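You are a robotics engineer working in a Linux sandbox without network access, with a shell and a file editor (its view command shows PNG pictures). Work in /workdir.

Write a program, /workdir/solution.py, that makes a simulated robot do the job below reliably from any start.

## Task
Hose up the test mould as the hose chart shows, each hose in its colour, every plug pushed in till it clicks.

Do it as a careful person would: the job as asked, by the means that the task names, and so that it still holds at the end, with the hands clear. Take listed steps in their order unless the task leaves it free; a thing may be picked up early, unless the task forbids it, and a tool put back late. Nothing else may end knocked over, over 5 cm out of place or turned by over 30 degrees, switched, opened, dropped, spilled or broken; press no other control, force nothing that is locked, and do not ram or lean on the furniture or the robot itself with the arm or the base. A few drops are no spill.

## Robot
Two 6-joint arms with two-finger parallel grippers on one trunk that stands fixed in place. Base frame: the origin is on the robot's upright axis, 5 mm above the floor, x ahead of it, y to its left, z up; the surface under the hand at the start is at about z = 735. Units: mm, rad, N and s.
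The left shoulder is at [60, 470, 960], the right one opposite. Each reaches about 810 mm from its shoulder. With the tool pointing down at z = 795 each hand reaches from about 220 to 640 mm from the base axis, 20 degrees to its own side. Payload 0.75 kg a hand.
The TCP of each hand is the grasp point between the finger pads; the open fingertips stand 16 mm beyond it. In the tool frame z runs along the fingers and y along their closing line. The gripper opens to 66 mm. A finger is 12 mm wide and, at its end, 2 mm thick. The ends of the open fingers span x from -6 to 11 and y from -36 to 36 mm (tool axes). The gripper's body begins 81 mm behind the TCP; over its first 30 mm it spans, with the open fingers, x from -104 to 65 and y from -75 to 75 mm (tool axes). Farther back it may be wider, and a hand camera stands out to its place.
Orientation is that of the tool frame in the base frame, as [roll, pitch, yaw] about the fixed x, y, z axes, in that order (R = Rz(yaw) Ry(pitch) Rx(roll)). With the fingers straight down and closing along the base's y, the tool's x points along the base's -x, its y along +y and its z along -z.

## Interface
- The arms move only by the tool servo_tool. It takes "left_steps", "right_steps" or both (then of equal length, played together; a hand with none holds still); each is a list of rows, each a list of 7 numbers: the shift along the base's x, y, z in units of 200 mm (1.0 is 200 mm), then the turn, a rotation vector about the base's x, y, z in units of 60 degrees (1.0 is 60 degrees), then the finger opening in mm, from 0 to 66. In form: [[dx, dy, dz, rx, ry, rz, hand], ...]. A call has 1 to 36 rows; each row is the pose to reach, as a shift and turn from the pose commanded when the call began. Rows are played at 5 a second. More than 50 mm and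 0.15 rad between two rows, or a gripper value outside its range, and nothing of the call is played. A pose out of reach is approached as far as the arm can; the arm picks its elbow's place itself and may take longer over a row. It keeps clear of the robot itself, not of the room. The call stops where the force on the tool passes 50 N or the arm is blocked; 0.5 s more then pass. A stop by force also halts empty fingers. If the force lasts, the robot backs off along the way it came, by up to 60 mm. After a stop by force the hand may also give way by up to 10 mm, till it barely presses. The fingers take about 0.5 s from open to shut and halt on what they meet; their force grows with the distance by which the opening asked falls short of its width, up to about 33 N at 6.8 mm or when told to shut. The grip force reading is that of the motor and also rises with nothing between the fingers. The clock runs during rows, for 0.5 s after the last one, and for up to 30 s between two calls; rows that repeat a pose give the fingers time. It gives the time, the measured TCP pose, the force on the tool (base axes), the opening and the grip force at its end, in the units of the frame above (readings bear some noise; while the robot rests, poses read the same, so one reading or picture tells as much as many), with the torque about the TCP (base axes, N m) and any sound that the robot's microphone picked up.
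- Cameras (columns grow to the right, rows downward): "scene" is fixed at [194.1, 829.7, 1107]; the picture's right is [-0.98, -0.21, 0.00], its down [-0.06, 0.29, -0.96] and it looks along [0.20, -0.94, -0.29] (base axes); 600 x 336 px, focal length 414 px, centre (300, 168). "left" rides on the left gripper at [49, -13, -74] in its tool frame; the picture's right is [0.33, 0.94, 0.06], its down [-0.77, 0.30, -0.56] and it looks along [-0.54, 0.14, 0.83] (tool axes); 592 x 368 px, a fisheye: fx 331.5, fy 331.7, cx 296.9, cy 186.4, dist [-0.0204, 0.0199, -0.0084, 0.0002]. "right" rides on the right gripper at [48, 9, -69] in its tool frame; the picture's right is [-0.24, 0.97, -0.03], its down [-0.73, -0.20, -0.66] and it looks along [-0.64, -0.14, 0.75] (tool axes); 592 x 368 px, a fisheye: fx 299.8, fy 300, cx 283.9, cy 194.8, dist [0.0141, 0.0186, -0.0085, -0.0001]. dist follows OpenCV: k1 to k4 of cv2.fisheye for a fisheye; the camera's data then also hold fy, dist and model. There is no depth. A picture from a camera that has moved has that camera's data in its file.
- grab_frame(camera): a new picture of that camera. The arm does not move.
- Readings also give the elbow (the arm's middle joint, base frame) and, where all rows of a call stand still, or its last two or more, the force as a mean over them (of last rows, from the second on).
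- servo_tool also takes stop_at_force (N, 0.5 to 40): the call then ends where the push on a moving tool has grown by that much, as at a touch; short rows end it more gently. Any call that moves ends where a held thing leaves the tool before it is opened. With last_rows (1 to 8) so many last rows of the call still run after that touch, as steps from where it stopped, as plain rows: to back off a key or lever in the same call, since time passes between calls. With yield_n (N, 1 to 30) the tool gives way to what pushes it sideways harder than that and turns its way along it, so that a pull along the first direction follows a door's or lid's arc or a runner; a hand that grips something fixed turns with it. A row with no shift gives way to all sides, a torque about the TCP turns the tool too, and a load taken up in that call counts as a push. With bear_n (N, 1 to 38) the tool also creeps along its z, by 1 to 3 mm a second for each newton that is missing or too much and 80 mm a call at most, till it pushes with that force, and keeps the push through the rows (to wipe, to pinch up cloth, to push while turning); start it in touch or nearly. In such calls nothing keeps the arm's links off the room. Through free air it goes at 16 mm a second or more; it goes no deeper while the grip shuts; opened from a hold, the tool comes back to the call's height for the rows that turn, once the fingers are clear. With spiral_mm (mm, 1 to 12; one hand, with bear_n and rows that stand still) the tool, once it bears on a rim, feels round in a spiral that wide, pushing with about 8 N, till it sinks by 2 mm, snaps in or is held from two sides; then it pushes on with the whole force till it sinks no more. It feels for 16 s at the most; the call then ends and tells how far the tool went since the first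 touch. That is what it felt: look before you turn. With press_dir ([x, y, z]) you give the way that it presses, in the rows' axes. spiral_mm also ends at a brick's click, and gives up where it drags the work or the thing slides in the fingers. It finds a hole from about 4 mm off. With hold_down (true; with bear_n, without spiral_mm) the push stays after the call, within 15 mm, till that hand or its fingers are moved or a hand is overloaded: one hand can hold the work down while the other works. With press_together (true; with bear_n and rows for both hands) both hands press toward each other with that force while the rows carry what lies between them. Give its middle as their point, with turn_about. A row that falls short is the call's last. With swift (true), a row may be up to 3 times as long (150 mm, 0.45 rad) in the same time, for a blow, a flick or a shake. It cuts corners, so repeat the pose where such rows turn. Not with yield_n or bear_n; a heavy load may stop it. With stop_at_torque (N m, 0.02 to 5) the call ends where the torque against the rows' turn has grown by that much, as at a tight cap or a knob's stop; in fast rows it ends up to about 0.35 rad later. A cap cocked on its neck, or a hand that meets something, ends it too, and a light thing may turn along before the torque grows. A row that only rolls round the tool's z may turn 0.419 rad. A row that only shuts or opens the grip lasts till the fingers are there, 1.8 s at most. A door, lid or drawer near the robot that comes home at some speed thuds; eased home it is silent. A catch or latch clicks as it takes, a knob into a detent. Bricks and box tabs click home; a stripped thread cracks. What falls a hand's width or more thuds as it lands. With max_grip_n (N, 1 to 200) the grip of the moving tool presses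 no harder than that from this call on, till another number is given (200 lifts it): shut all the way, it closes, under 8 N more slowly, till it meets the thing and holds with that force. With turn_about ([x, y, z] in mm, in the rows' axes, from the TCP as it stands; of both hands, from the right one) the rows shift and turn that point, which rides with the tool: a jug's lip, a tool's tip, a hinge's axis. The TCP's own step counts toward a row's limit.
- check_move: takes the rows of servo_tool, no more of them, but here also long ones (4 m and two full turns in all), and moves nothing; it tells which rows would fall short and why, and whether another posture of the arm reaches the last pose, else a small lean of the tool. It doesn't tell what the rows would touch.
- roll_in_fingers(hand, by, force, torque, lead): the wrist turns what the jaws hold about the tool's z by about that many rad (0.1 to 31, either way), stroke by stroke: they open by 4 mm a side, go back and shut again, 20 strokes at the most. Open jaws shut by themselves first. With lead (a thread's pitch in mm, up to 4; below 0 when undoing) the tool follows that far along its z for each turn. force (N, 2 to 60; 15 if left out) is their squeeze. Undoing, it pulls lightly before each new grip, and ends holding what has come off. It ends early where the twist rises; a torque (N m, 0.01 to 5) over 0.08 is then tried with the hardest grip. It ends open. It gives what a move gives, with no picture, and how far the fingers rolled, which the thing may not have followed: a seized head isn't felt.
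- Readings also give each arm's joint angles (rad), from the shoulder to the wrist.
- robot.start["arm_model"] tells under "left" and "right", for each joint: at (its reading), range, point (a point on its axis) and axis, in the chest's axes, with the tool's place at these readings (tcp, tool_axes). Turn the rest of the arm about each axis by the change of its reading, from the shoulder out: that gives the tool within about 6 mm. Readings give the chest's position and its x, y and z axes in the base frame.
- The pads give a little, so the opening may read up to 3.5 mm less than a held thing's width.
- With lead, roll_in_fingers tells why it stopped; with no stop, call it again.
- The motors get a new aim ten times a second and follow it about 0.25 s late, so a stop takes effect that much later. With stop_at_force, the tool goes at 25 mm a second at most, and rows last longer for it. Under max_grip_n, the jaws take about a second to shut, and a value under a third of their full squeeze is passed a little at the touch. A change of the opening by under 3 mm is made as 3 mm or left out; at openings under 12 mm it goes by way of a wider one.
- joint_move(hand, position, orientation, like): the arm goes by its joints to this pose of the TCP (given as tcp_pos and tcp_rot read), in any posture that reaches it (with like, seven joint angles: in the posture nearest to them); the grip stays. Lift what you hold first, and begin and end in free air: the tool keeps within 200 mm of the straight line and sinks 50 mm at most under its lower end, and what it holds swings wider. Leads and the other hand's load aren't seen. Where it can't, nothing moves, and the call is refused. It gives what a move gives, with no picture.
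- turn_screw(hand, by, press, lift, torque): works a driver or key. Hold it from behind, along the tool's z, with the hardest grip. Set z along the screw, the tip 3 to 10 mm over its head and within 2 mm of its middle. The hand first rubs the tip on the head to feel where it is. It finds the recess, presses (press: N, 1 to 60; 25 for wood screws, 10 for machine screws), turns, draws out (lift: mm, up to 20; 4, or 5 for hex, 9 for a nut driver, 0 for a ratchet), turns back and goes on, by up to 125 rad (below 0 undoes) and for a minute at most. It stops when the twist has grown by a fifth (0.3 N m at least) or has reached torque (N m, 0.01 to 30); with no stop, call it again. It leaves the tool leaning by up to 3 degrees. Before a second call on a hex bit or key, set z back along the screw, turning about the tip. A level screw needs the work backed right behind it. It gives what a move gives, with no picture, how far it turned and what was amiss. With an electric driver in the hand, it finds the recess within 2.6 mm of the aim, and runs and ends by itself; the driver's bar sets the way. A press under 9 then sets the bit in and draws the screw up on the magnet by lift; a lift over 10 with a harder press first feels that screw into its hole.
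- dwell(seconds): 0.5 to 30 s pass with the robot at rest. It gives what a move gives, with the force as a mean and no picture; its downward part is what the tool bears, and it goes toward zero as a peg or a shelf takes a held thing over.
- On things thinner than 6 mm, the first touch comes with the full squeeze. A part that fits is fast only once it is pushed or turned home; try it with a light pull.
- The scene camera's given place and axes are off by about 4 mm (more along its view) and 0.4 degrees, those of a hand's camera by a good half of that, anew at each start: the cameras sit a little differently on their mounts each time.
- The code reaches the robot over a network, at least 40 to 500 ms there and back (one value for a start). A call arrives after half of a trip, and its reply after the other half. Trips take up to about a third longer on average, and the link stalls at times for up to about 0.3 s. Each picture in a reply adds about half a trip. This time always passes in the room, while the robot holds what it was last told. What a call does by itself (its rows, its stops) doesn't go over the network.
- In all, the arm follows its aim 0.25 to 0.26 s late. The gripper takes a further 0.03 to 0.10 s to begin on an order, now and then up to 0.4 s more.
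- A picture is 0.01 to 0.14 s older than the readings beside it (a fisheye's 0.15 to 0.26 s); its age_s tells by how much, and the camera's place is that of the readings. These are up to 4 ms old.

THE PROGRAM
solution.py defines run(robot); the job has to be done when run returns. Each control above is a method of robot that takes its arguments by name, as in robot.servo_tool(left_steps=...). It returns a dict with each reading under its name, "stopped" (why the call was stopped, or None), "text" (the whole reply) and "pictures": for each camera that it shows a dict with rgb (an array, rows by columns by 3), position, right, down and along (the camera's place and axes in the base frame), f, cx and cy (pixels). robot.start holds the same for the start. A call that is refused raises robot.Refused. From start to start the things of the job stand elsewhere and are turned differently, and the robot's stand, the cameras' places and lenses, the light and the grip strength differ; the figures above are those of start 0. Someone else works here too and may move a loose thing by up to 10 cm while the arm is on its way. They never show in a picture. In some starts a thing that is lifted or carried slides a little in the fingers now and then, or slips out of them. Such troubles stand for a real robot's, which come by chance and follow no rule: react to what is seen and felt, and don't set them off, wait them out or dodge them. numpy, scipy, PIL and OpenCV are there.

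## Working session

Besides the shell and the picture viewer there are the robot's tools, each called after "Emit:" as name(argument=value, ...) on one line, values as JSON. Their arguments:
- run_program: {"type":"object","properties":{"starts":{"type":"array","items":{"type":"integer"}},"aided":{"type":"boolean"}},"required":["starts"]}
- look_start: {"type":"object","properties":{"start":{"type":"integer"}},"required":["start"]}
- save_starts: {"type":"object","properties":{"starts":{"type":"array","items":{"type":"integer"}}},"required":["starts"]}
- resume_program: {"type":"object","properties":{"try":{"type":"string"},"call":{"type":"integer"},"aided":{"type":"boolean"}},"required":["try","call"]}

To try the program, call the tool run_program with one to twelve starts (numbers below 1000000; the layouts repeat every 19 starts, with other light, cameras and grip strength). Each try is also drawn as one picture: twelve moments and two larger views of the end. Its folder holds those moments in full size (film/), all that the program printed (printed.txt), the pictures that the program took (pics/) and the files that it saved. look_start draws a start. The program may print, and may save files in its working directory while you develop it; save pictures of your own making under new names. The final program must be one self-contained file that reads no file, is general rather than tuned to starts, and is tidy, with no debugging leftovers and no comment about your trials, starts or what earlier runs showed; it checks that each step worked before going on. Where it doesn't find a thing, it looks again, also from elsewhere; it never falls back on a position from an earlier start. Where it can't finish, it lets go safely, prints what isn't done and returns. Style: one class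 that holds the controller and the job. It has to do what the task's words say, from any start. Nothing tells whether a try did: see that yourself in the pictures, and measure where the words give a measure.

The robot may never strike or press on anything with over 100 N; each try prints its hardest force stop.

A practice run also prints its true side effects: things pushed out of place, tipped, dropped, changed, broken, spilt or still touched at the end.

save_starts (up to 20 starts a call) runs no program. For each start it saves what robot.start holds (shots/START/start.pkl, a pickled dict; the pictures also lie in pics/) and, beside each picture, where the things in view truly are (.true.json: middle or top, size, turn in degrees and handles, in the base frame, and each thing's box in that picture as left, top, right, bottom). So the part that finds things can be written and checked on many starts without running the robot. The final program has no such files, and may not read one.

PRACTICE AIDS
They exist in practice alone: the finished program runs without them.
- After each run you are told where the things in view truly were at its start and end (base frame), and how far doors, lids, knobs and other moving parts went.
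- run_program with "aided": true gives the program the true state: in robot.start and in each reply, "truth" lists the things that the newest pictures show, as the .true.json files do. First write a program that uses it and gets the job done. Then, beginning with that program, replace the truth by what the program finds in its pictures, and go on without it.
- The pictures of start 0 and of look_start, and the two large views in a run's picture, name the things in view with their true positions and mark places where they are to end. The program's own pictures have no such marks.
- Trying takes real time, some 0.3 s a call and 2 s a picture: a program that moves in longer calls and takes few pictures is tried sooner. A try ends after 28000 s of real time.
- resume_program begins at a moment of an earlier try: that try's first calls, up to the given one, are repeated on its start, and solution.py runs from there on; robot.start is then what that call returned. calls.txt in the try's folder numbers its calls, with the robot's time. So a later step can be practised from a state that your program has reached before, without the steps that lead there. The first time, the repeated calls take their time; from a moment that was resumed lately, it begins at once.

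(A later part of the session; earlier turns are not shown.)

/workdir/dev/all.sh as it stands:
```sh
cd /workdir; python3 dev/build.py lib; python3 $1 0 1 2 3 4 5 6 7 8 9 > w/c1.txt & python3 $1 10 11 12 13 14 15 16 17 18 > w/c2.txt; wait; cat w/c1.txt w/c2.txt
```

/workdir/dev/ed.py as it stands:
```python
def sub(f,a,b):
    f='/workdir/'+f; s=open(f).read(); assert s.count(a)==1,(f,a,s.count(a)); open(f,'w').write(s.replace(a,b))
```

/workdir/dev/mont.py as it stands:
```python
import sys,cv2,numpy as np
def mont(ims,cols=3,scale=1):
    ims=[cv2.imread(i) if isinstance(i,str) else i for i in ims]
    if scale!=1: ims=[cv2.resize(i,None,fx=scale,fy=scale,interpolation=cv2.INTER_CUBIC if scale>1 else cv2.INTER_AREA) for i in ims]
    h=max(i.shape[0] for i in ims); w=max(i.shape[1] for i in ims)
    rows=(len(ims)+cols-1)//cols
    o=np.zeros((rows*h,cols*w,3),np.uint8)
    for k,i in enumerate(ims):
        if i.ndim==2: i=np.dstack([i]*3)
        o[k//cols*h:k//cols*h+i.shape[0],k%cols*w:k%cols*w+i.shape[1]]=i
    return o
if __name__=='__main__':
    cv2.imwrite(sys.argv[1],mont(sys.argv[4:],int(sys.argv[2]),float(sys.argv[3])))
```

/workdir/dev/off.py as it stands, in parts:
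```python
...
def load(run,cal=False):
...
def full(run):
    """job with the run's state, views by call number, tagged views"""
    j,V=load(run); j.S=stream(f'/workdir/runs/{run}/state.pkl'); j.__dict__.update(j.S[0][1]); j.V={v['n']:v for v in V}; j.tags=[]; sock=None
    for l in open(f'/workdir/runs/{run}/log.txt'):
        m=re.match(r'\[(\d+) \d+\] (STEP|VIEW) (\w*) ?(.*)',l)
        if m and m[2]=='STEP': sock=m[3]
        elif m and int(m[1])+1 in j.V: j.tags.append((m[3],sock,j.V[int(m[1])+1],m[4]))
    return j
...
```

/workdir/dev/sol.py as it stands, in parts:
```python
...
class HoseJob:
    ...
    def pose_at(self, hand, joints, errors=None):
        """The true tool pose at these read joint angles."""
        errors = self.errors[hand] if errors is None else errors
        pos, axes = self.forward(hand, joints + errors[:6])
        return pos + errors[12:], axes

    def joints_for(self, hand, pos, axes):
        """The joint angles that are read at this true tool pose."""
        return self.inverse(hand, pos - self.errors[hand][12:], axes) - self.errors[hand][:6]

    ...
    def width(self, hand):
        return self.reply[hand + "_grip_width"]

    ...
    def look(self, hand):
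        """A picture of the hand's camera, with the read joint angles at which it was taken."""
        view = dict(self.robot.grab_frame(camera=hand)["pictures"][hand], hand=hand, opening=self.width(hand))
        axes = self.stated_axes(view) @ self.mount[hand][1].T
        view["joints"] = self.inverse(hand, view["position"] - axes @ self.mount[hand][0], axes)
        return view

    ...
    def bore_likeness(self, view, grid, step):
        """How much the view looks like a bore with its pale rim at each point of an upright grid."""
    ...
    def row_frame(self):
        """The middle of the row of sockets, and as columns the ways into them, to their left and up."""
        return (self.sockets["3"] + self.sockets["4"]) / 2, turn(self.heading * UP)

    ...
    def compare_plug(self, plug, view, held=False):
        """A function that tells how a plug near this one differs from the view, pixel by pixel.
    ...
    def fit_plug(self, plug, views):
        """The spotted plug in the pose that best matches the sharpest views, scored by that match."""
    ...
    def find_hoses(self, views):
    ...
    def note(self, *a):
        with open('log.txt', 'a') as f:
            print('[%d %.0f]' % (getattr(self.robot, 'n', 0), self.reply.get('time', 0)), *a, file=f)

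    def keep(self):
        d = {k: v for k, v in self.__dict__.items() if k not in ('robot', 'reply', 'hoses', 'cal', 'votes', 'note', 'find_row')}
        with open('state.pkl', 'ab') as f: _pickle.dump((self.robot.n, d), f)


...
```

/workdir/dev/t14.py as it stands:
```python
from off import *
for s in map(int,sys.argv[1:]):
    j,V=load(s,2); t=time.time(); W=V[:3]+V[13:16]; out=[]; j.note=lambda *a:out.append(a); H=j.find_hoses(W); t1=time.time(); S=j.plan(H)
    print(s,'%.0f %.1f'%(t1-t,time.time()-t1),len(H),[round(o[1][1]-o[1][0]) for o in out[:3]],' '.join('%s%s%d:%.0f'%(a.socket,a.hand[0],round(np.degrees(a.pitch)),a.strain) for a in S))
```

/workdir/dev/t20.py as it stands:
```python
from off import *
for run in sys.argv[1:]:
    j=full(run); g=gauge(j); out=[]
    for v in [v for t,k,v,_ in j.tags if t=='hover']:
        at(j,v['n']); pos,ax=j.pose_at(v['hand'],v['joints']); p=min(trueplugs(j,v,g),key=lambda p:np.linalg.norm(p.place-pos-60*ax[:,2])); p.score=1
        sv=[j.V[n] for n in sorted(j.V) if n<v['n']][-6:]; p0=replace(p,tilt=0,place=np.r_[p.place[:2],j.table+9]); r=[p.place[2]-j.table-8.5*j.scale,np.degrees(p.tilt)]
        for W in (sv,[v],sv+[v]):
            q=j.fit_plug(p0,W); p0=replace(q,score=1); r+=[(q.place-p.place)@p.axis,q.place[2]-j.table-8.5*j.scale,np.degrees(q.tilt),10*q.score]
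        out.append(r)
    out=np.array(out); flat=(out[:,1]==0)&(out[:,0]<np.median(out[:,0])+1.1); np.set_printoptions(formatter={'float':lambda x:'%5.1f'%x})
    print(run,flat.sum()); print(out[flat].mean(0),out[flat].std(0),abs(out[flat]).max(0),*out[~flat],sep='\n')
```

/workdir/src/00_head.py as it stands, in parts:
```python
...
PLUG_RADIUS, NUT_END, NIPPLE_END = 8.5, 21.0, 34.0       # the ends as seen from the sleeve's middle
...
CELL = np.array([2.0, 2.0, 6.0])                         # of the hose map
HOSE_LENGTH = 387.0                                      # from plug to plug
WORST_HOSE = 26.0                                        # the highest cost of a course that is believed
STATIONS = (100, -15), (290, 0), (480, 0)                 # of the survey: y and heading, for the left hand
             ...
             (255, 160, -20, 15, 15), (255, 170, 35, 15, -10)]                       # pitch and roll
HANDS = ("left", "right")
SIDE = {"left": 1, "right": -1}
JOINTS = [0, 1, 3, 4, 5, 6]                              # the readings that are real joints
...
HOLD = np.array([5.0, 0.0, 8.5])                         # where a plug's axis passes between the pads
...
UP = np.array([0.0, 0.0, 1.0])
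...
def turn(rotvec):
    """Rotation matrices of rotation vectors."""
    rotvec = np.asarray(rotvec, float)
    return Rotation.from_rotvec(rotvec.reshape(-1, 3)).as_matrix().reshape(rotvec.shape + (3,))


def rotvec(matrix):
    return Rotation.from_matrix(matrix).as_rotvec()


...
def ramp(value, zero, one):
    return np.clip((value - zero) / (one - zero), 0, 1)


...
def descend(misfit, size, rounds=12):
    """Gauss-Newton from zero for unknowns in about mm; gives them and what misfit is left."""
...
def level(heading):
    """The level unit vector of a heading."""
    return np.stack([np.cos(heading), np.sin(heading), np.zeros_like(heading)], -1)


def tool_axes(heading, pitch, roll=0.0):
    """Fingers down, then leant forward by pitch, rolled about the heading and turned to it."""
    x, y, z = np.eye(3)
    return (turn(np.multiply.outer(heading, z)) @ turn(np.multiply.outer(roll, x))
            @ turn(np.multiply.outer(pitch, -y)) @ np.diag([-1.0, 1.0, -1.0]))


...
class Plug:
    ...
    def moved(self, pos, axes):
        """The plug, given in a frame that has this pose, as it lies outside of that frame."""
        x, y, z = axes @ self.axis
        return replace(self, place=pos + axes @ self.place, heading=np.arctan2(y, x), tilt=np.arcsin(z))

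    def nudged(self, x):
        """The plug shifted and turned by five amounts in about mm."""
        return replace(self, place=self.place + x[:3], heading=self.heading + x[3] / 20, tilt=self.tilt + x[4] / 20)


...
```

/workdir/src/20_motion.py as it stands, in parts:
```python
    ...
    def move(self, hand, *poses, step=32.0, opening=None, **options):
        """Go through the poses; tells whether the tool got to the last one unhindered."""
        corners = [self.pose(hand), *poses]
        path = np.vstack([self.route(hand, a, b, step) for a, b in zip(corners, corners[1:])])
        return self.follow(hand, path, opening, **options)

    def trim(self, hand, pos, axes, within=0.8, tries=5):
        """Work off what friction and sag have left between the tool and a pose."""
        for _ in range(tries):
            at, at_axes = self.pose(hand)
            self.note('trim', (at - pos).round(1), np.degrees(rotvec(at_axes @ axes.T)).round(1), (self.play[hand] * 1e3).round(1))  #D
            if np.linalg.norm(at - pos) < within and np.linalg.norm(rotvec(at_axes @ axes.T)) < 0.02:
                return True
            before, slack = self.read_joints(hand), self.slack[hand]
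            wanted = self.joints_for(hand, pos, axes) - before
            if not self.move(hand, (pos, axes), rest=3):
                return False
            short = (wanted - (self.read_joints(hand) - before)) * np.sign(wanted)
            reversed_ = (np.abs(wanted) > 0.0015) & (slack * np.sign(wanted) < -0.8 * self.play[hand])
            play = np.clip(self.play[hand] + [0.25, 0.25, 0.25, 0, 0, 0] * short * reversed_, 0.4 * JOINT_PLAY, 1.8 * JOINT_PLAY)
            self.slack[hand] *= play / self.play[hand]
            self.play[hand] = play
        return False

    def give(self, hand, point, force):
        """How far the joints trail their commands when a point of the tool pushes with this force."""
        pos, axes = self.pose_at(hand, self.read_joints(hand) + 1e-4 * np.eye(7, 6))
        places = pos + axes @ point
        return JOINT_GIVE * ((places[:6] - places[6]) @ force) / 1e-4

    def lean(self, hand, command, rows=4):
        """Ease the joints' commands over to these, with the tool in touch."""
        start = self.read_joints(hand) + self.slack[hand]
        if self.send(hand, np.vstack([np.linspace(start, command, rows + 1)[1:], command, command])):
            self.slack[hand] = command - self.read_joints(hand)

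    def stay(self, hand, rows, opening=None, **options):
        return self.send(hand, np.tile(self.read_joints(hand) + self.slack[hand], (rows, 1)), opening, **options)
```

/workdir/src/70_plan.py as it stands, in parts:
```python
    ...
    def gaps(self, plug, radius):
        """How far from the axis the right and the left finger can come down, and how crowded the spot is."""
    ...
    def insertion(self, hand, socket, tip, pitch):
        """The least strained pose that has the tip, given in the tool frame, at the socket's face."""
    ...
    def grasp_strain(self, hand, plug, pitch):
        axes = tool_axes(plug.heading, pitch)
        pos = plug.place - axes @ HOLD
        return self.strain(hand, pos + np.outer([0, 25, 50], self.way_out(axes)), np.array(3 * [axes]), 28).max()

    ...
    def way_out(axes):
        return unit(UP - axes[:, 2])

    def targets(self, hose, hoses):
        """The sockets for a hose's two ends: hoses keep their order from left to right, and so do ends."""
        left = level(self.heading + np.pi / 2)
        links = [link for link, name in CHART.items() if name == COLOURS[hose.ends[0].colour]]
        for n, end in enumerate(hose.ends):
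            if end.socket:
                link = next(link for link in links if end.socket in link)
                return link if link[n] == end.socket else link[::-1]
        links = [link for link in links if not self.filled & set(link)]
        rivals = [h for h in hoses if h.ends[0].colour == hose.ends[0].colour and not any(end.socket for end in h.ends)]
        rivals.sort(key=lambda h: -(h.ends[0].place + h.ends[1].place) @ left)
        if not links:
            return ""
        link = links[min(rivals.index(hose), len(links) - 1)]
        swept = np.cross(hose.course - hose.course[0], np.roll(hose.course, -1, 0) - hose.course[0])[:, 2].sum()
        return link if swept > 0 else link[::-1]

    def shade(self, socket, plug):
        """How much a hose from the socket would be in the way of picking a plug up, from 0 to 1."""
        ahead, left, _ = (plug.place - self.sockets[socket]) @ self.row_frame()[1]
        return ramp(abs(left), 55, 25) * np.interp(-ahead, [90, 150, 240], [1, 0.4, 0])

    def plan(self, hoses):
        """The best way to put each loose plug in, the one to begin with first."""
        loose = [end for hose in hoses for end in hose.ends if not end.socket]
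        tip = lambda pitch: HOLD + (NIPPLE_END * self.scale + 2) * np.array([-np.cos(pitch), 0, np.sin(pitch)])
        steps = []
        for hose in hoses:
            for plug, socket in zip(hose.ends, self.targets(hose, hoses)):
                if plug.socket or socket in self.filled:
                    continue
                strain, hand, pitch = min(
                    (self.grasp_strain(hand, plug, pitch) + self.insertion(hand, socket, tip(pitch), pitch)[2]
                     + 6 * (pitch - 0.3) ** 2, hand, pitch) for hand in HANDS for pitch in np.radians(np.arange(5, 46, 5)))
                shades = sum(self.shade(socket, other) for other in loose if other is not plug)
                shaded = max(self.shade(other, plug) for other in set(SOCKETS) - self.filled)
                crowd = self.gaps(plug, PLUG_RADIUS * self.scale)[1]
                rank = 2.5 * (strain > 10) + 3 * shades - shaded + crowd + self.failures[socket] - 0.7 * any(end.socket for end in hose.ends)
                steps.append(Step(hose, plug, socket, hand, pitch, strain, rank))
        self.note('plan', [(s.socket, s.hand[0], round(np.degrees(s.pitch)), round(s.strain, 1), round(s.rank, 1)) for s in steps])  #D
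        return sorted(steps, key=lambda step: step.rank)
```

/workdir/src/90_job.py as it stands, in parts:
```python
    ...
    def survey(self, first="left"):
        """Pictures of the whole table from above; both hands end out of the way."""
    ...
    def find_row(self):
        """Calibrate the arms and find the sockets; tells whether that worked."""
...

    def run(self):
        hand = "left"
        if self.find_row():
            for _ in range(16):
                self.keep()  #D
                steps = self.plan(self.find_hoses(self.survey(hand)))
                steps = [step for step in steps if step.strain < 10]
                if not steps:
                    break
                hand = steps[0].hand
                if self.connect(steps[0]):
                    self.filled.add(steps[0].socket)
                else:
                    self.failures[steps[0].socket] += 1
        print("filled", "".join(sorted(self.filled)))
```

```bash
cd /workdir && python3 dev/t20.py 008_start16 008_start14 008_start0 008_start5 | cut -c1-120; python3 - <<'EOF'
import sys; sys.path.insert(0,'dev')
from off import *
j=full('008_start16')
v=j.V[max(j.V)]
for n in (max(j.V),max(j.V)-2,max(j.V)-4,max(j.V)-6):
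  if n in j.V:
    for t in j.V[n]['truth']:
        if 'plug' in t['name']: print(t['name'],t['centre'],t['size'],t['yaw'],t['tilt'])
print(j.sockets,j.scale)
EOF
bash dev/all.sh dev/t14.py
```

```text
008_start16 11
[  0.6   0.0   0.0   0.3  -1.0   8.5  -0.8   0.9   1.5   8.9  -0.4   0.4   1.3   8.5]
[  0.5   0.0   1.1   3.4   1.7   0.8   1.4   1.2   3.5   0.7   0.4   0.9   2.8   0.6]
[  1.1   0.0   1.8   4.7   4.7   9.1   2.7   2.9   7.7   9.4   1.1   1.6   7.6   9.2]
[  1.6  -3.0   1.1  -2.0  -1.3   9.1  -0.4   1.1  -2.6   9.0  -0.4   1.1  -2.8   8.9]
[  4.0 -10.0   0.8  -0.7  -6.3   9.0  -0.8   1.5  -9.0   8.9   0.2   0.5  -8.9   8.9]
008_start14 13
[  0.4   0.0  -1.2   0.4  -1.2   7.8  -1.0   1.1  -0.5   8.6  -1.2   1.2  -0.7   8.4]
[  0.4   0.0   1.9   1.5   1.2   1.3   1.8   2.0   2.4   1.3   1.9   1.3   1.3   1.2]
[  1.3   0.0   3.3   2.7   2.8   9.3   4.2   5.8   6.8   9.6   3.2   3.6   3.5   9.3]
008_start0 10
[  2.3   0.0   0.6  -1.0  -1.8   7.3   1.2   0.3  -0.5   7.9   1.5  -0.2  -0.1   7.7]
[  0.0   0.0   1.0   2.7   2.3   2.1   2.3   1.9   4.1   1.4   2.1   1.8   4.0   1.6]
[  2.3   0.0   2.4   5.4   5.5   9.3   7.1   4.2  10.4   9.5   7.0   3.9   9.3   8.9]
[  2.5  -1.0   1.9   0.7  -0.1   9.1   1.0   1.8  -1.2   9.7   0.9   2.1  -1.3   9.4]
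[  2.7  -2.0   2.5  -0.3  -1.5   9.1   1.8   1.8  -2.6   9.6   1.5   2.3  -3.0   9.5]
[  6.4 -10.0   1.7   2.3  -9.7   5.8   3.6   2.6 -11.1   4.5   3.6   2.5 -11.2   4.9]
[  7.0 -13.0   0.3   2.5  -7.1   8.2   1.4   2.5  -7.4   8.0   0.8   3.1  -8.2   8.0]
[ 10.9 -23.0   3.6   5.6 -20.6   2.5   5.1   5.2 -18.6   7.3   4.3   5.9 -19.6   5.9]
[  2.9  -3.0   1.7  -0.2  -5.0   7.1  -0.6   2.2  -3.4   7.5  -0.0   1.7  -3.3   7.0]
008_start5 13
[  0.5   0.0   0.3  -1.2   0.2   9.1  -0.4   0.4   0.3   9.3   0.3  -0.5   0.8   9.2]
[  0.0   0.0   1.9   1.6   1.0   0.4   2.3   1.0   0.6   0.3   2.1   0.7   0.6   0.2]
[  0.5   0.0   4.4   3.8   1.9   9.5   5.1   2.3   1.3   9.8   5.2   1.7   1.8   9.6]
[ 11.7  -1.0   0.4   7.7  -0.8   4.4  -0.0   8.9  -1.1   4.8  -0.0   8.9  -1.1   4.9]
[  0.9  -2.0   0.6   0.1  -0.2   1.5   0.3  -0.7   1.2   3.3  -0.1  -0.2   0.6   3.9]
[ 11.1  -3.0  -0.0   8.6  -1.3   6.7   0.5   9.0  -3.0   9.4   0.1   9.5  -3.1   8.9]
blue hose plug [536.0, 175.0, 784.0] [18.0, 16.0, 43.0] -98.0 91
blue hose plug [511.0, 20.0, 785.0] [18.0, 16.0, 43.0] -99.0 90
blue hose plug [527.0, 120.0, 784.0] [18.0, 16.0, 43.0] -97.0 91
blue hose plug [494.0, -78.0, 784.0] [18.0, 16.0, 43.0] -102.0 91
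yellow hose plug [502.0, -30.0, 784.0] [18.0, 16.0, 43.0] -97.0 91
yellow hose plug [478.0, -178.0, 784.0] [18.0, 16.0, 43.0] -99.0 91
red hose plug [486.0, -129.0, 784.0] [18.0, 16.0, 43.0] -98.0 91
red hose plug [454.0, -328.0, 785.0] [18.0, 16.0, 43.0] -99.0 90
red hose plug [470.0, -227.0, 784.0] [18.0, 16.0, 43.0] -99.0 90
red hose plug [445.0, -383.0, 785.0] [18.0, 16.0, 43.0] -99.0 90
blue hose plug [536.0, 175.0, 784.0] [18.0, 16.0, 43.0] -98.0 91
blue hose plug [511.0, 20.0, 785.0] [18.0, 16.0, 43.0] -99.0 90
blue hose plug [527.0, 120.0, 784.0] [18.0, 16.0, 43.0] -97.0 91
blue hose plug [494.0, -78.0, 784.0] [18.0, 16.0, 43.0] -102.0 91
yellow hose plug [502.0, -30.0, 784.0] [18.0, 16.0, 43.0] -97.0 91
yellow hose plug [478.0, -178.0, 784.0] [18.0, 16.0, 43.0] -99.0 91
red hose plug [486.0, -129.0, 784.0] [18.0, 16.0, 43.0] -98.0 91
red hose plug [454.0, -328.0, 785.0] [18.0, 16.0, 43.0] -99.0 90
red hose plug [470.0, -227.0, 784.0] [18.0, 16.0, 43.0] -99.0 90
red hose plug [445.0, -383.0, 785.0] [18.0, 16.0, 43.0] -99.0 90
blue hose plug [536.0, 175.0, 784.0] [18.0, 16.0, 43.0] -98.0 91
blue hose plug [511.0, 20.0, 785.0] [18.0, 16.0, 43.0] -99.0 90
blue hose plug [527.0, 120.0, 784.0] [18.0, 16.0, 43.0] -97.0 91
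blue hose plug [494.0, -78.0, 784.0] [18.0, 16.0, 43.0] -102.0 91
yellow hose plug [502.0, -30.0, 784.0] [18.0, 16.0, 43.0] -97.0 91
yellow hose plug [478.0, -178.0, 784.0] [18.0, 16.0, 43.0] -99.0 91
red hose plug [486.0, -129.0, 784.0] [18.0, 16.0, 43.0] -98.0 91
red hose plug [454.0, -328.0, 785.0] [18.0, 16.0, 43.0] -99.0 90
red hose plug [470.0, -227.0, 784.0] [18.0, 16.0, 43.0] -99.0 90
red hose plug [445.0, -383.0, 785.0] [18.0, 16.0, 43.0] -99.0 90
blue hose plug [536.0, 175.0, 784.0] [18.0, 16.0, 43.0] -98.0 91
blue hose plug [511.0, 20.0, 785.0] [18.0, 16.0, 43.0] -99.0 90
blue hose plug [527.0, 120.0, 784.0] [18.0, 16.0, 43.0] -97.0 91
blue hose plug [494.0, -78.0, 784.0] [18.0, 16.0, 43.0] -102.0 91
yellow hose plug [502.0, -30.0, 784.0] [18.0, 16.0, 43.0] -97.0 91
yellow hose plug [478.0, -178.0, 784.0] [18.0, 16.0, 43.0] -99.0 91
red hose plug [486.0, -129.0, 784.0] [18.0, 16.0, 43.0] -98.0 91
red hose plug [454.0, -328.0, 785.0] [18.0, 16.0, 43.0] -99.0 90
red hose plug [470.0, -227.0, 784.0] [18.0, 16.0, 43.0] -99.0 90
red hose plug [445.0, -383.0, 785.0] [18.0, 16.0, 43.0] -99.0 90
{'A': array([548.03, 171.89, 787.75]), 'B': array([538.98, 116.62, 787.5 ]), '1': array([522.62,  16.61, 787.05]), '2': array([514.52, -32.85, 786.83]), '3': array([506.43, -82.31, 786.61]), '4': array([ 498.33, -131.78,  786.39]), '5': array([ 490.24, -181.24,  786.17]), '6': array([ 482.14, -230.7 ,  785.95]), 'C': array([ 465.78, -330.71,  785.5 ]), 'D': array([ 456.73, -385.98,  785.25])} 0.9528528873076677
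0 10 0.9 5 [18, 20, 18] 5r15:0 Cr5:0 4r10:1 Bl15:0 1l10:0 Al5:1 6r5:0 3l20:0 2l20:1 Dr10:0
1 9 1.0 5 [16, 19, 18] Al15:0 1l15:0 3l35:5 Cr15:0 Dr10:0 5r25:1 Bl15:0 2l35:2 6r15:0 4r25:2
2 10 0.9 5 [20, 20, 21] 2l15:0 Bl15:0 Cr15:0 3l20:0 5r25:0 Dr5:0 6r15:0 4r20:0 1l5:0 Al5:0
3 10 1.0 5 [17, 19, 20] Al15:0 4r25:0 Cr15:0 5r35:3 Bl15:0 3l25:1 6r10:0 1l25:0 2l25:0 Dr10:0
4 10 1.0 5 [18, 21, 22] Bl15:0 6r15:0 Dr5:0 Al10:0 3l25:1 2l30:1 5r10:0 1l5:0 Cr15:0 4r20:0
5 10 1.1 5 [20, 19, 22] Bl20:0 5r15:0 3r30:1 Al15:0 Dr5:1 1l45:9 6r5:0 Cr10:0 4r15:0 2r25:0
6 9 1.0 5 [20, 20, 14] 5r15:0 Bl15:0 6r10:0 Dr15:0 2l35:2 1l15:0 Cr15:0 4r20:0 3l25:2 Al10:0
7 10 1.0 5 [4, 18, 18] 2l15:0 Dr15:0 Cr20:0 Bl5:0 1l15:0 6r15:1 5l30:1 3l10:0 Al25:0 4l25:0
8 10 0.9 5 [18, 19, 19] 2l45:2 Cr10:0 Al15:0 5r5:2 1l20:0 Bl10:0 4r15:0 Dr10:0 3l10:1 6r15:20
9 10 1.0 5 [18, 19, 20] 2l20:0 5r25:0 Cr10:0 3l25:0 Bl15:0 Al10:0 1l10:0 4r10:0 6r15:20 Dr10:0
10 10 0.9 5 [14, 19, 18] Cr15:0 Bl20:0 4r15:0 5r15:0 Al15:0 3r25:0 2r20:1 6r5:0 1l25:1 Dr5:0
11 10 1.0 5 [15, 19, 19] Dr10:0 Cr10:0 5r15:0 Bl15:0 2r25:1 Al15:0 6r15:0 1l20:0 4r10:0 3r20:0
12 9 1.0 5 [18, 21, 20] Bl15:0 4l25:1 1l5:0 Al5:1 Dr10:0 2l15:1 3l10:0 6r15:0 Cr20:0 5r20:0
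13 9 0.7 4 [18, 19, 22] 3l30:1 2r25:1 Bl15:0 Cr5:1 Al15:0 5r15:0 1l25:0 4r5:1
14 8 1.0 5 [20, 20, 21] 2l15:0 5l20:0 Bl10:0 Cr15:0 Al5:0 6r15:0 4r20:0 3l15:0 Dr5:0 1l5:0
15 10 1.0 5 [21, 19, 2] Dr15:0 4r20:1 3l20:0 1l15:0 5l25:2 6r15:0 Cr15:0 Bl15:0 2l20:0 Al15:0
16 10 1.0 5 [19, 19, 21] Bl15:0 2r20:0 Al15:0 3r30:2 Dr5:0 4r15:0 6r15:0 5r15:0 Cr10:0 1l20:0
17 9 1.0 5 [18, 17, 18] Bl15:0 2l20:0 Cr15:0 6r15:0 3l25:0 1l10:0 5r20:0 Al15:0 4r15:0 Dr15:0
18 10 0.9 5 [18, 16, 15] Al10:0 6r20:0 1l15:0 3l15:0 2l15:0 Dr15:0 4l25:0 Cr15:0 Bl15:0 5l25:1
```

```bash
cd /workdir && cat > src/80_handle.py <<'EOF'
    # ---------------------------------------------------------------- handling

    def above(self, pos):
        """Over a position, high enough to pass the hoses that are plugged in."""
        return pos + UP * max(self.table + 100 - pos[2], 0)

    def rise(self, hand):
        pos, axes = self.pose(hand)
        pos = pos + 50 * self.way_out(axes)
        self.move(hand, (pos, axes), (self.above(pos), axes), step=16)

    def let_go(self, hand):
        self.stay(hand, 2, 30)
        self.rise(hand)

    def holds_plug(self, hand):
        return 15 < self.width(hand) / self.scale < 20

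    def sight_plug(self, hand, plug, pitch):
        """The plug as it is seen from right above it, or None if it has gone."""
        axes = tool_axes(plug.heading, pitch)
        pos = plug.place - axes @ HOLD + 60 * self.way_out(axes)
        self.move(hand, (self.above(pos), axes), (pos, axes), opening=34, rest=5)
        self.note('VIEW hover')  #D
        seen = self.fit_plug(replace(plug, score=1.0), [self.look(hand)])
        self.note('sight', (seen.place - plug.place).round(1), np.degrees([seen.heading - plug.heading, seen.tilt]).round(), round(seen.place[2] - self.table, 1), round(seen.score, 2))  #D
        return seen if seen.score > 0.3 else None

    def grip(self, hand, place, axes, opening, on_table):
        """Come down round a place and shut the fingers, their tips on the table if it lies there."""
        pos = place - axes @ HOLD
        near = pos + 26 * self.way_out(axes)
        self.move(hand, (near, axes), step=16, opening=opening, rest=3)
        self.trim(hand, near, axes)
        self.move(hand, (pos, axes), (pos - (5 if on_table else 1) * UP, axes), step=5, rest=2, stop_at_force=12)
        self.note('down', (self.pose(hand)[0] - pos).round(1), self.force(hand), round(opening, 1), on_table)  #D
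        self.stay(hand, 3, 0)

    def take(self, hand, plug, pitch):
        """Grip the plug's sleeve; gives how it lies in the tool frame, or None if it isn't held."""
        radius = PLUG_RADIUS * self.scale
        on_table = plug.place[2] < self.table + radius + 5 and abs(plug.tilt) < 0.12
        if on_table:
            plug = replace(plug, place=np.r_[plug.place[:2], self.table + radius], tilt=0.0)
        (right, left), _ = self.gaps(plug, radius)
        axes = tool_axes(plug.heading, pitch + plug.tilt)
        self.grip(hand, plug.place - 2 * plug.axis + (left - right) / 2 * axes[:, 1], axes, left + right, on_table)
        pos, axes = self.pose(hand)
        held = replace(plug.moved(-pos @ axes, axes.T), heading=np.pi)
        self.note('grip', self.width(hand), round(self.scale, 3), held.place.round(1), np.degrees(held.tilt).round(1))  #D
        held.place = HOLD + held.axis * ((held.place - HOLD) @ held.axis)
        return held if self.holds_plug(hand) else None

    def tip(self, plug):
        return plug.place + NIPPLE_END * self.scale * plug.axis

    def inspect(self, hand, held):
        """How the plug lies in the tool frame now, or None if it isn't properly held."""
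        if not self.holds_plug(hand):
            return None
        self.note('VIEW way', held.place.round(2).tolist(), round(held.tilt, 4), held.colour)  #D
        view = self.look(hand)
        pose = self.pose_at(hand, view["joints"])
        check = self.compare_plug(held.moved(*pose), view, held=True)
        x, miss = descend(lambda x: np.r_[check(held.nudged(x).moved(*pose)), x * [0.5, 3, 0.5, 3, 0.5]], 5, 20)
        slid = np.linalg.norm(self.tip(held.nudged(x)) - self.tip(held)) > 4 or abs(x[4]) > 2.5
        self.note('inspect', self.width(hand), x.round(1), (np.array([held.axis, [0, 1, 0], np.cross(held.axis, [0, 1, 0])]) @ (self.tip(held.nudged(x)) - self.tip(held))).round(1), np.mean(miss ** 2).round(3), slid)  #D
        if np.mean(miss ** 2) > 0.1 or abs(x[3]) > 3:
            return None
        return held.nudged(x if slid else 0.3 * x)

    def bore_offset(self, hand, socket):
        """How far the hand's camera sees the socket's bore from where it is mapped."""
        steps = 0.25 * np.array([UP, level(self.heading + np.pi / 2)])
        offsets = (np.moveaxis(np.indices((129, 129)), 0, -1) - 64) @ steps
        self.note('VIEW bore', socket)  #D
        likeness, _ = self.bore_likeness(self.look(hand), self.sockets[socket] + offsets, 0.25)
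        self.note('bore', offsets.reshape(-1, 3)[likeness.argmax()].round(1), likeness.max().round(2))  #D
        return offsets.reshape(-1, 3)[likeness.argmax()] * (likeness.max() > 0.65)

    def push(self, hand, tip, pos, axes):
        """Feel for the socket that the tip meets at this pose and press the plug home; tells whether it clicked.

        The arm is far softer sideways than lengthwise, so each joint is led by what it yields to the force."""
        frame = self.row_frame()[1]
        ahead, aim = frame[:, 0], pos + axes @ tip

        def gone():
            at, at_axes = self.pose(hand)
            return (at + at_axes @ tip - aim) @ frame

        for depth in (-16, -9, -4, 0, 2, 4):
            self.move(hand, (pos + depth * ahead, axes), step=4, rest=3)
            self.note('  step', depth, gone().round(1), (self.force(hand) @ frame).round())  #D
            if depth > -9 and gone()[0] < depth - 1.3:
                break
        slack, clicked = self.slack[hand], False
        for force in PUSH_FORCES:
            depth, *aside = gone()
            if clicked or np.hypot(*aside) > 6 or depth > 22 or (force > 12 and depth < 2):
                break
            self.lean(hand, self.joints_for(hand, pos + frame @ gone() + ahead, axes) + slack + self.give(hand, tip, force * ahead))
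            self.note('  lean', force, gone().round(1), np.degrees(rotvec(self.pose(hand)[1] @ axes.T) @ frame).round(1), (self.force(hand) @ frame).round(), self.width(hand))  #D
            clicked = "snap" in self.reply["text"]
        self.note('pushed', clicked, force, gone().round(1))  #D
        self.lean(hand, self.joints_for(hand, pos + frame @ gone(), axes))
        self.note('VIEW pushed'); self.look(hand)  #D
        return clicked

    def plug_in(self, hand, held, socket):
        """Carry the held plug to the socket and push it in; tells whether it clicked."""
        ahead, left, _ = self.row_frame()[1].T
        for aside, up in AIMS:
            pos, axes, _ = self.insertion(hand, socket, self.tip(held), held.tilt)
            self.move(hand, (self.above(pos - 50 * ahead + 26 * SIDE[hand] * left), axes), step=20, rest=4)
            held = self.inspect(hand, held)
            if not held:
                break
            pos, axes, strain = self.insertion(hand, socket, self.tip(held), held.tilt)
            if strain > 15:
                break
            self.move(hand, (pos - 42 * ahead, axes), (pos - 28 * ahead, axes), step=16, rest=4)
            pos = pos + self.bore_offset(hand, socket) + aside * left + up * UP
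            if self.holds_plug(hand) and self.push(hand, self.tip(held), pos, axes):
                return True
            self.move(hand, (self.pose(hand)[0] - 35 * ahead, axes), step=6)
        return False

    def put_down(self, hand, held, axes, socket):
        """Lay the held plug, which is level with the tool at these axes, on a free spot near its socket."""
        pos, axes = self.free_spot(hand, held, axes, socket)
        self.note('put down', pos.round())  #D
        at, at_axes = self.pose(hand)
        self.move(hand, (self.above(at), at_axes), (self.above(pos), axes), (pos + 30 * UP, axes), step=16)
        self.move(hand, (pos, axes), step=5, stop_at_force=12)

    def connect(self, step):
        """Put one plug into its socket; tells whether it clicked."""
        hand, clicked = step.hand, False
        self.note('STEP', step.socket, hand, round(np.degrees(step.pitch)), step.plug.place.round(), round(np.degrees(step.plug.heading)))  #D
        plug = self.sight_plug(hand, step.plug, step.pitch)
        held = plug and self.take(hand, plug, step.pitch)
        if held:
            self.note('VIEW grip', held.place.round(2).tolist(), round(held.tilt, 4), held.colour); self.look(hand)  #D
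            self.rise(hand)
            clicked = self.plug_in(hand, held, step.socket)
            if not clicked and self.width(hand) > 3:
                self.put_down(hand, held, tool_axes(0.0, held.tilt), step.socket)
        self.let_go(hand)
        return clicked

    def shift(self, step):
        """Move a plug that can't be taken where it lies, by its hose."""
        hand, hold, axes = self.hose_hold(step)
        self.note('SHIFT', step.socket, hand, step.plug.place.round(), hold.place.round())  #D
        (right, left), _ = self.gaps(hold, HOSE_RADIUS)
        place = np.r_[hold.place[:2], self.table + PLUG_RADIUS] + (left - right) / 2 * axes[:, 1]
        self.move(hand, (self.above(place + 60 * self.way_out(axes)), axes), opening=34)
        self.grip(hand, place, axes, left + right, True)
        self.note('hose grip', self.width(hand))  #D
        if 3 < self.width(hand) < 12:
            pos, axes = self.pose(hand)
            self.rise(hand)
            self.put_down(hand, step.plug.moved(-pos @ axes, axes.T), axes, step.socket)
        self.let_go(hand)
        return hand

EOF
python3 - <<'EOF'
import sys; sys.path.insert(0,'dev')
from ed import sub
sub('src/20_motion.py','within=0.8, tries=5','within=1.3, tries=4')
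sub('src/00_head.py','''HOSE_LENGTH = 387.0                                      # from plug to plug
''','''HOSE_RADIUS, HOSE_LENGTH = 3.8, 387.0                    # the length from plug to plug
''')
sub('src/00_head.py','''HANDS = ("left", "right")
''','''AIMS = (0, 0.5), (0, 3), (0, -2), (2.5, 0.5), (-2.5, 0.5)  # left of and above the bore, try by try
PUSH_FORCES = 3, 6, 9, 12, 15, 19, 23, 27, 31, 35, 39
HANDS = ("left", "right")
''')
sub('src/70_plan.py','''    def targets(self, hose, hoses):''','''    def crowding(self, places):
        """How much hose there is round places on the table, from 0 to 1."""
        lying = cv2.GaussianBlur(ramp(self.hoses[:, :, :4].sum(-1).max(-1), 0.3, 0.7), (0, 0), 7)
        return ndimage.map_coordinates(lying, ((places - self.origin) / CELL).T[:2], order=1, mode="nearest")

    def free_spot(self, hand, held, axes, socket):
        """The tool pose, turned from these axes about the upright, that lays the held plug handy for its socket."""
        lying = held.moved(np.zeros(3), axes)
        back, left, swing = np.array(list(itertools.product((70, 90, 110, 130), range(-80, 81, 20), (-0.5, 0, 0.5)))).T
        spots = self.sockets[socket] + np.column_stack([-back, left, 0 * left]) @ self.row_frame()[1].T
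        spots[:, 2] = self.table + PLUG_RADIUS
        swings = turn(np.outer(self.heading + swing - lying.heading, UP))
        pos, axes = spots - swings @ lying.place, swings @ axes
        shade = [max((self.shade(other, spot) for other in self.filled), default=0) for spot in spots]
        cost = self.strain(hand, pos, axes, 30) + 8 * self.crowding(spots) + shade + abs(swing) + (back + abs(left)) / 150
        return pos[cost.argmin()], axes[cost.argmin()]

    def hose_hold(self, step):
        """The hand, the piece of hose (as a plug) and the tool axes by which a plug is best moved."""
        course = step.hose.course[::1 if step.plug is step.hose.ends[0] else -1]
        choices = []
        for n, flip, hand, pitch in itertools.product(range(3, 30, 2), (0, np.pi), HANDS, (0.0, 0.4)):
            x, y, _ = course[n - 2] - course[n + 2]
            hold = replace(step.plug, place=course[n], heading=np.arctan2(y, x) + flip, tilt=0.0)
            axes = tool_axes(hold.heading, pitch)
            turned = turn((self.heading - step.plug.heading) * UP) @ axes
            goal = self.sockets[step.socket] - (100 + 5 * n) * level(self.heading)
            cost = self.grasp_strain(hand, hold, pitch) + 0.1 * self.strain(hand, goal, turned, 30)
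            choices.append((cost + 10 * self.crowding(course[n:n + 1])[0] + n / 10 + pitch, hand, hold, axes))
        return min(choices, key=lambda choice: choice[0])[1:]

    def targets(self, hose, hoses):''')
sub('src/70_plan.py','''    def shade(self, socket, plug):
        """How much a hose from the socket would be in the way of picking a plug up, from 0 to 1."""
        ahead, left, _ = (plug.place - self.sockets[socket])''','''    def shade(self, socket, place):
        """How much a hose from the socket would be in the way of picking a plug up at a place, from 0 to 1."""
        ahead, left, _ = (place - self.sockets[socket])''')
sub('src/70_plan.py','self.shade(socket, other) for','self.shade(socket, other.place) for')
sub('src/70_plan.py','self.shade(other, plug) for','self.shade(other, plug.place) for')
s=open('src/90_job.py').read()
a=s.index('    def run(self)')
s=s[:a]+'''    def run(self):
        hand = "left"
        if self.find_row():
            for _ in range(20):
                self.keep()  #D
                steps = self.plan(self.find_hoses(self.survey(hand)))
                if not steps:
                    break
                step = steps[0]
                hand = step.hand
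                if step.strain > 10 or self.failures[step.socket] % 3 == 2:
                    hand = self.shift(step)
                elif self.connect(step):
                    self.filled.add(step.socket)
                self.failures[step.socket] += 1
        print("filled", "".join(sorted(self.filled)))
'''
open('src/90_job.py','w').write(s)
EOF
python3 dev/build.py dev; cat dev/fake.py | head -40; cat > dev/t23.py <<'EOF'
from off import *
for s in map(int,sys.argv[1:]):
    j,V=load(s,2); H=j.find_hoses(V[:3]+V[13:16]); S=j.plan(H)
    for st in S:
        if st.strain>4:
            t=time.time(); h,hold,ax=j.hose_hold(st); pos=hold.place-ax@HOLD; p,a=j.free_spot(h,st.plug.moved(-pos@ax,ax.T),ax,st.socket); print(s,st.socket,st.plug.place,h,hold.place,p,j.sockets[st.socket],time.time()-t)
EOF
python3 dev/t23.py 8 9 5
```

```text
import sys,pickle,os; sys.path.insert(0,'/workdir'); import importlib
import numpy as np
from scipy.spatial.transform import Rotation as Rot
import solution as S
class Fake:
    Refused=RuntimeError
    def __init__(s,n):
        s.start=pickle.load(open(f'/workdir/shots/{n}/start.pkl','rb')); s.d={k:v for k,v in s.start.items() if k!='pictures'}; s.j=S.HoseJob(s)
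    def servo_tool(s,**kw):
        s.d=dict(s.d)
        for h in S.HANDS:
            if h+'_steps' in kw:
                r=np.vstack([np.zeros(7),kw[h+'_steps']]); assert len(r)<=37
                assert np.linalg.norm(np.diff(r[:,:3],axis=0),axis=1).max()*200<50
                R=Rot.from_rotvec(r[:,3:6]*np.pi/3); assert (R[1:]*R[:-1].inv()).magnitude().max()<.15
                s.d[h+'_tcp_pos']=s.d[h+'_tcp_pos']+r[-1,:3]*200; Q=R[-1]*Rot.from_euler('xyz',s.d[h+'_tcp_rot']); s.d[h+'_tcp_rot']=Q.as_euler('xyz')
                print(h,len(r),s.d[h+'_tcp_pos'].round(),Q.as_matrix()[:,2].round(2),s.j.inverse(h,s.d[h+'_tcp_pos'],Q.as_matrix()).round(2))
        return s.d
    def grab_frame(s,camera): return dict(text='',pictures=s.start['pictures'])
n=int(sys.argv[1]); os.makedirs(f'/tmp/start{n}',exist_ok=True); os.chdir(f'/tmp/start{n}'); S.run(Fake(n))
8 6 [ 506.34 -347.99  750.  ] right [ 468.29 -345.28  746.22] [ 401.49 -102.09  749.3 ] [ 513.39 -118.82  777.54] 3.6359877586364746
9 6 [ 473.24 -346.23  757.37] right [ 441.1  -344.65  754.72] [ 388.92 -126.03  760.65] [ 494.93 -141.64  791.  ] 3.719998359680176
5 1 [535.24 243.64 745.57] left [492.81 234.05 739.44] [369.64  47.6  748.18] [527.86  38.41 782.  ] 3.6527304649353027
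```

```bash
cd /workdir && (setsid nohup bash -c 'for i in $(seq 1 60); do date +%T; free -m | sed -n 2p; ps aux --sort=-%cpu | sed -n 2,4p | cut -c1-150; sleep 30; done' > w/mon.txt 2>&1 &)
```

```text
(no output)
```

Emit:
run_program(starts=[0,5,8,9,13,14], aided=true)

```text
start 0: the program ran to its end; ended at 1034 s after 552 calls; force stops 1, the hardest at 50 N; side effects: none; picture: runs/014_start0/film.png
truly, at the start (base frame, mm): blue water hose middle [262.0, 270.0, 740.0]; blue hose plug middle [372.0, 334.0, 744.0], turned -83.0 degrees; blue hose plug middle [383.0, 230.0, 744.0], turned -85.0 degrees; blue water hose middle [348.0, 134.0, 740.0]; blue hose plug middle [459.0, 213.0, 744.0], turned -69.0 degrees; blue hose plug middle [465.0, 67.0, 744.0], turned -104.0 degrees; yellow water hose middle [323.0, -63.0, 740.0]; yellow hose plug middle [430.0, 15.0, 744.0], turned -75.0 degrees; yellow hose plug middle [447.0, -120.0, 744.0], turned -88.0 degrees; red water hose middle [253.0, -252.0, 740.0]; red hose plug middle [299.0, -137.0, 744.0], turned -45.0 degrees; red hose plug middle [360.0, -189.0, 744.0], turned -36.0 degrees; red water hose middle [367.0, -412.0, 740.0]; red hose plug middle [458.0, -320.0, 744.0], turned -73.0 degrees; red hose plug middle [496.0, -429.0, 744.0], turned -70.0 degrees
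truly, at the end (base frame, mm): blue water hose middle [381.0, 184.0, 768.0]; blue hose plug middle [493.0, 263.0, 782.0], turned -88.0 degrees; blue hose plug middle [496.0, 111.0, 782.0], turned -90.0 degrees; blue water hose middle [396.0, 109.0, 775.0]; blue hose plug middle [495.0, 204.0, 783.0], turned -87.0 degrees; blue hose plug middle [499.0, 5.0, 783.0], turned -90.0 degrees; yellow water hose middle [390.0, -54.0, 752.0]; yellow hose plug middle [469.0, -98.0, 744.0], turned -151.0 degrees; yellow hose plug middle [501.0, -100.0, 782.0], turned -90.0 degrees; red water hose middle [394.0, -149.0, 767.0]; red hose plug middle [501.0, -48.0, 783.0], turned -88.0 degrees; red hose plug middle [505.0, -247.0, 783.0], turned -89.0 degrees; red water hose middle [391.0, -232.0, 767.0]; red hose plug middle [503.0, -153.0, 782.0], turned -88.0 degrees; red hose plug middle [505.0, -306.0, 782.0], turned -89.0 degrees
filled 13456ABCD

start 5: the program ran to its end; ended at 1253 s after 725 calls; force stops 0; side effects: none; picture: runs/014_start5/film.png
truly, at the start (base frame, mm): blue water hose middle [415.0, 283.0, 743.0]; blue hose plug middle [505.0, 391.0, 746.0], turned -60.0 degrees; blue hose plug middle [541.0, 251.0, 746.0], turned -77.0 degrees; blue water hose middle [375.0, 37.0, 742.0]; blue hose plug middle [478.0, 107.0, 746.0], turned -77.0 degrees; blue hose plug middle [500.0, 10.0, 746.0], turned -77.0 degrees; yellow water hose middle [322.0, -122.0, 743.0]; yellow hose plug middle [390.0, -22.0, 746.0], turned -64.0 degrees; yellow hose plug middle [449.0, -99.0, 746.0], turned -57.0 degrees; red water hose middle [296.0, -245.0, 743.0]; red hose plug middle [407.0, -181.0, 746.0], turned -81.0 degrees; red hose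 plug middle [411.0, -261.0, 746.0], turned -69.0 degrees; red water hose middle [287.0, -380.0, 743.0]; red hose plug middle [403.0, -320.0, 746.0], turned -88.0 degrees; red hose plug middle [399.0, -423.0, 746.0], turned -78.0 degrees
truly, at the end (base frame, mm): blue water hose middle [410.0, 175.0, 756.0]; blue hose plug middle [522.0, 202.0, 783.0], turned -93.0 degrees; blue water hose middle [408.0, 51.0, 764.0]; blue hose plug middle [519.0, 146.0, 783.0], turned -90.0 degrees; blue hose plug middle [510.0, -55.0, 783.0], turned -95.0 degrees; yellow water hose middle [398.0, -75.0, 768.0]; yellow hose plug middle [513.0, -6.0, 783.0], turned -92.0 degrees; yellow hose plug middle [506.0, -155.0, 783.0], turned -93.0 degrees; red water hose middle [341.0, -206.0, 743.0]; red hose plug middle [459.0, -149.0, 746.0], turned -85.0 degrees; red hose plug middle [454.0, -263.0, 746.0], turned -90.0 degrees; red water hose middle [388.0, -280.0, 766.0]; red hose plug middle [503.0, -206.0, 783.0], turned -91.0 degrees; red hose plug middle [497.0, -363.0, 783.0], turned -93.0 degrees
filled 2356ABD

start 8: the program ran to its end; ended at 1626 s after 702 calls; force stops 1, the hardest at 50 N; side effects: none; picture: runs/014_start8/film.png
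truly, at the start (base frame, mm): blue water hose middle [338.0, 325.0, 745.0]; blue hose plug middle [427.0, 249.0, 745.0], turned -152.0 degrees; blue hose plug middle [381.0, 217.0, 745.0], turned -138.0 degrees; blue water hose middle [406.0, 246.0, 741.0]; blue hose plug middle [524.0, 279.0, 744.0], turned -98.0 degrees; blue hose plug middle [514.0, 182.0, 744.0], turned -98.0 degrees; yellow water hose middle [430.0, 111.0, 741.0]; yellow hose plug middle [520.0, 11.0, 744.0], turned -163.0 degrees; yellow hose plug middle [370.0, -11.0, 744.0], turned 178.0 degrees; red water hose middle [296.0, -211.0, 741.0]; red hose plug middle [388.0, -125.0, 744.0], turned -71.0 degrees; red hose plug middle [421.0, -230.0, 744.0], turned -75.0 degrees; red water hose middle [407.0, -385.0, 741.0]; red hose plug middle [524.0, -350.0, 744.0], turned -95.0 degrees; red hose plug middle [517.0, -433.0, 744.0], turned -90.0 degrees
truly, at the end (base frame, mm): blue water hose middle [435.0, 235.0, 759.0]; blue hose plug middle [562.0, 224.0, 779.0], turned -98.0 degrees; blue water hose middle [449.0, 210.0, 759.0]; blue hose plug middle [569.0, 275.0, 778.0], turned -98.0 degrees; blue hose plug middle [545.0, 112.0, 778.0], turned -99.0 degrees; yellow water hose middle [417.0, 13.0, 763.0]; yellow hose plug middle [538.0, 66.0, 779.0], turned -100.0 degrees; yellow hose plug middle [516.0, -71.0, 779.0], turned -99.0 degrees; red water hose middle [403.0, -110.0, 764.0]; red hose plug middle [523.0, -26.0, 778.0], turned -97.0 degrees; red hose plug middle [492.0, -228.0, 779.0], turned -101.0 degrees; red water hose middle [389.0, -181.0, 760.0]; red hose plug middle [509.0, -117.0, 779.0], turned -99.0 degrees
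filled 12456ABCD

start 9: the program ran to its end; ended at 121 s after 56 calls; force stops 0; side effects: none; picture: runs/014_start9/film.png
truly, at the start (base frame, mm): blue water hose middle [313.0, 287.0, 751.0]; blue hose plug middle [427.0, 255.0, 755.0], turned -125.0 degrees; blue hose plug middle [405.0, 223.0, 755.0], turned -103.0 degrees; blue water hose middle [401.0, 237.0, 756.0]; blue hose plug middle [516.0, 260.0, 755.0], turned -97.0 degrees; blue hose plug middle [503.0, 161.0, 755.0], turned -96.0 degrees; yellow water hose middle [351.0, 14.0, 751.0]; yellow hose plug middle [458.0, 90.0, 755.0], turned -72.0 degrees; yellow hose plug middle [471.0, -28.0, 755.0], turned -86.0 degrees; red water hose middle [281.0, -246.0, 751.0]; red hose plug middle [325.0, -111.0, 755.0], turned -43.0 degrees; red hose plug middle [424.0, -259.0, 755.0], turned -71.0 degrees; red water hose middle [356.0, -391.0, 751.0]; red hose plug middle [490.0, -344.0, 755.0], turned -95.0 degrees; red hose plug middle [435.0, -506.0, 755.0], turned -120.0 degrees
truly, at the end (base frame, mm): blue water hose middle [313.0, 287.0, 751.0]; blue hose plug middle [427.0, 255.0, 755.0], turned -125.0 degrees; blue hose plug middle [405.0, 223.0, 755.0], turned -103.0 degrees; blue water hose middle [401.0, 237.0, 756.0]; blue hose plug middle [516.0, 260.0, 755.0], turned -97.0 degrees; blue hose plug middle [503.0, 161.0, 755.0], turned -96.0 degrees; yellow water hose middle [351.0, 14.0, 751.0]; yellow hose plug middle [458.0, 90.0, 755.0], turned -72.0 degrees; yellow hose plug middle [471.0, -28.0, 755.0], turned -86.0 degrees; red water hose middle [281.0, -246.0, 751.0]; red hose plug middle [325.0, -111.0, 755.0], turned -43.0 degrees; red hose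 plug middle [424.0, -259.0, 755.0], turned -71.0 degrees; red water hose middle [356.0, -391.0, 751.0]; red hose plug middle [490.0, -344.0, 755.0], turned -95.0 degrees; red hose plug middle [435.0, -506.0, 755.0], turned -120.0 degrees
filled

start 13: the program ran to its end; ended at 1084 s after 600 calls; force stops 0; side effects: none; picture: runs/014_start13/film.png
truly, at the start (base frame, mm): blue water hose middle [457.0, 328.0, 753.0]; blue hose plug middle [567.0, 408.0, 756.0], turned -79.0 degrees; blue hose plug middle [573.0, 257.0, 756.0], turned -96.0 degrees; blue water hose middle [375.0, 121.0, 753.0]; blue hose plug middle [488.0, 176.0, 756.0], turned -87.0 degrees; blue hose plug middle [492.0, 76.0, 756.0], turned -87.0 degrees; yellow water hose middle [354.0, -101.0, 757.0]; yellow hose plug middle [487.0, -94.0, 757.0], turned -114.0 degrees; yellow hose plug middle [415.0, -224.0, 756.0], turned -130.0 degrees; red water hose middle [272.0, -27.0, 753.0]; red hose plug middle [377.0, -67.0, 756.0], turned -131.0 degrees; red hose plug middle [367.0, -90.0, 756.0], turned -105.0 degrees; red water hose middle [291.0, -434.0, 753.0]; red hose plug middle [397.0, -368.0, 756.0], turned -82.0 degrees; red hose plug middle [411.0, -467.0, 756.0], turned -82.0 degrees
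truly, at the end (base frame, mm): blue water hose middle [449.0, 154.0, 776.0]; blue hose plug middle [571.0, 217.0, 792.0], turned -99.0 degrees; blue hose plug middle [546.0, 57.0, 792.0], turned -99.0 degrees; blue water hose middle [441.0, 78.0, 774.0]; blue hose plug middle [562.0, 163.0, 792.0], turned -98.0 degrees; blue hose plug middle [531.0, -37.0, 792.0], turned -101.0 degrees; yellow water hose middle [415.0, -45.0, 779.0]; yellow hose plug middle [537.0, 10.0, 792.0], turned -97.0 degrees; yellow hose plug middle [516.0, -133.0, 792.0], turned -99.0 degrees; red water hose middle [275.0, -27.0, 753.0]; red hose plug middle [377.0, -69.0, 756.0], turned -134.0 degrees; red hose plug middle [370.0, -92.0, 756.0], turned -105.0 degrees; red water hose middle [402.0, -168.0, 777.0]; red hose plug middle [523.0, -86.0, 792.0], turned -99.0 degrees
filled 12345ABC

start 14: the program ran to its end; ended at 899 s after 505 calls; force stops 0; side effects: none; picture: runs/014_start14/film.png
truly, at the start (base frame, mm): blue water hose middle [279.0, 483.0, 754.0]; blue hose plug middle [398.0, 502.0, 758.0], turned -105.0 degrees; blue hose plug middle [386.0, 409.0, 758.0], turned -115.0 degrees; blue water hose middle [274.0, 232.0, 754.0]; blue hose plug middle [382.0, 276.0, 758.0], turned -90.0 degrees; blue hose plug middle [392.0, 233.0, 758.0], turned -68.0 degrees; yellow water hose middle [293.0, 71.0, 754.0]; yellow hose plug middle [408.0, 136.0, 758.0], turned -83.0 degrees; yellow hose plug middle [409.0, 9.0, 758.0], turned -96.0 degrees; red water hose middle [298.0, -163.0, 754.0]; red hose plug middle [400.0, -97.0, 758.0], turned -80.0 degrees; red hose plug middle [418.0, -161.0, 758.0], turned -66.0 degrees; red water hose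 middle [269.0, -274.0, 754.0]; red hose plug middle [384.0, -249.0, 758.0], turned -99.0 degrees; red hose plug middle [384.0, -294.0, 758.0], turned -78.0 degrees; hose chart middle [719.0, 68.0, 884.0], turned -93.0 degrees
truly, at the end (base frame, mm): blue water hose middle [334.0, 283.0, 783.0]; blue hose plug middle [449.0, 358.0, 797.0], turned -91.0 degrees; blue hose plug middle [444.0, 206.0, 797.0], turned -92.0 degrees; blue water hose middle [334.0, 204.0, 780.0]; blue hose plug middle [447.0, 299.0, 797.0], turned -90.0 degrees; blue hose plug middle [440.0, 101.0, 797.0], turned -94.0 degrees; yellow water hose middle [327.0, 77.0, 776.0]; yellow hose plug middle [442.0, 153.0, 797.0], turned -91.0 degrees; yellow hose plug middle [436.0, -4.0, 797.0], turned -93.0 degrees; red water hose middle [325.0, -47.0, 781.0]; red hose plug middle [437.0, 48.0, 797.0], turned -91.0 degrees; red hose plug middle [431.0, -151.0, 797.0], turned -94.0 degrees; red water hose middle [318.0, -129.0, 782.0]; red hose plug middle [434.0, -57.0, 797.0], turned -92.0 degrees
filled 123456ABCD
```

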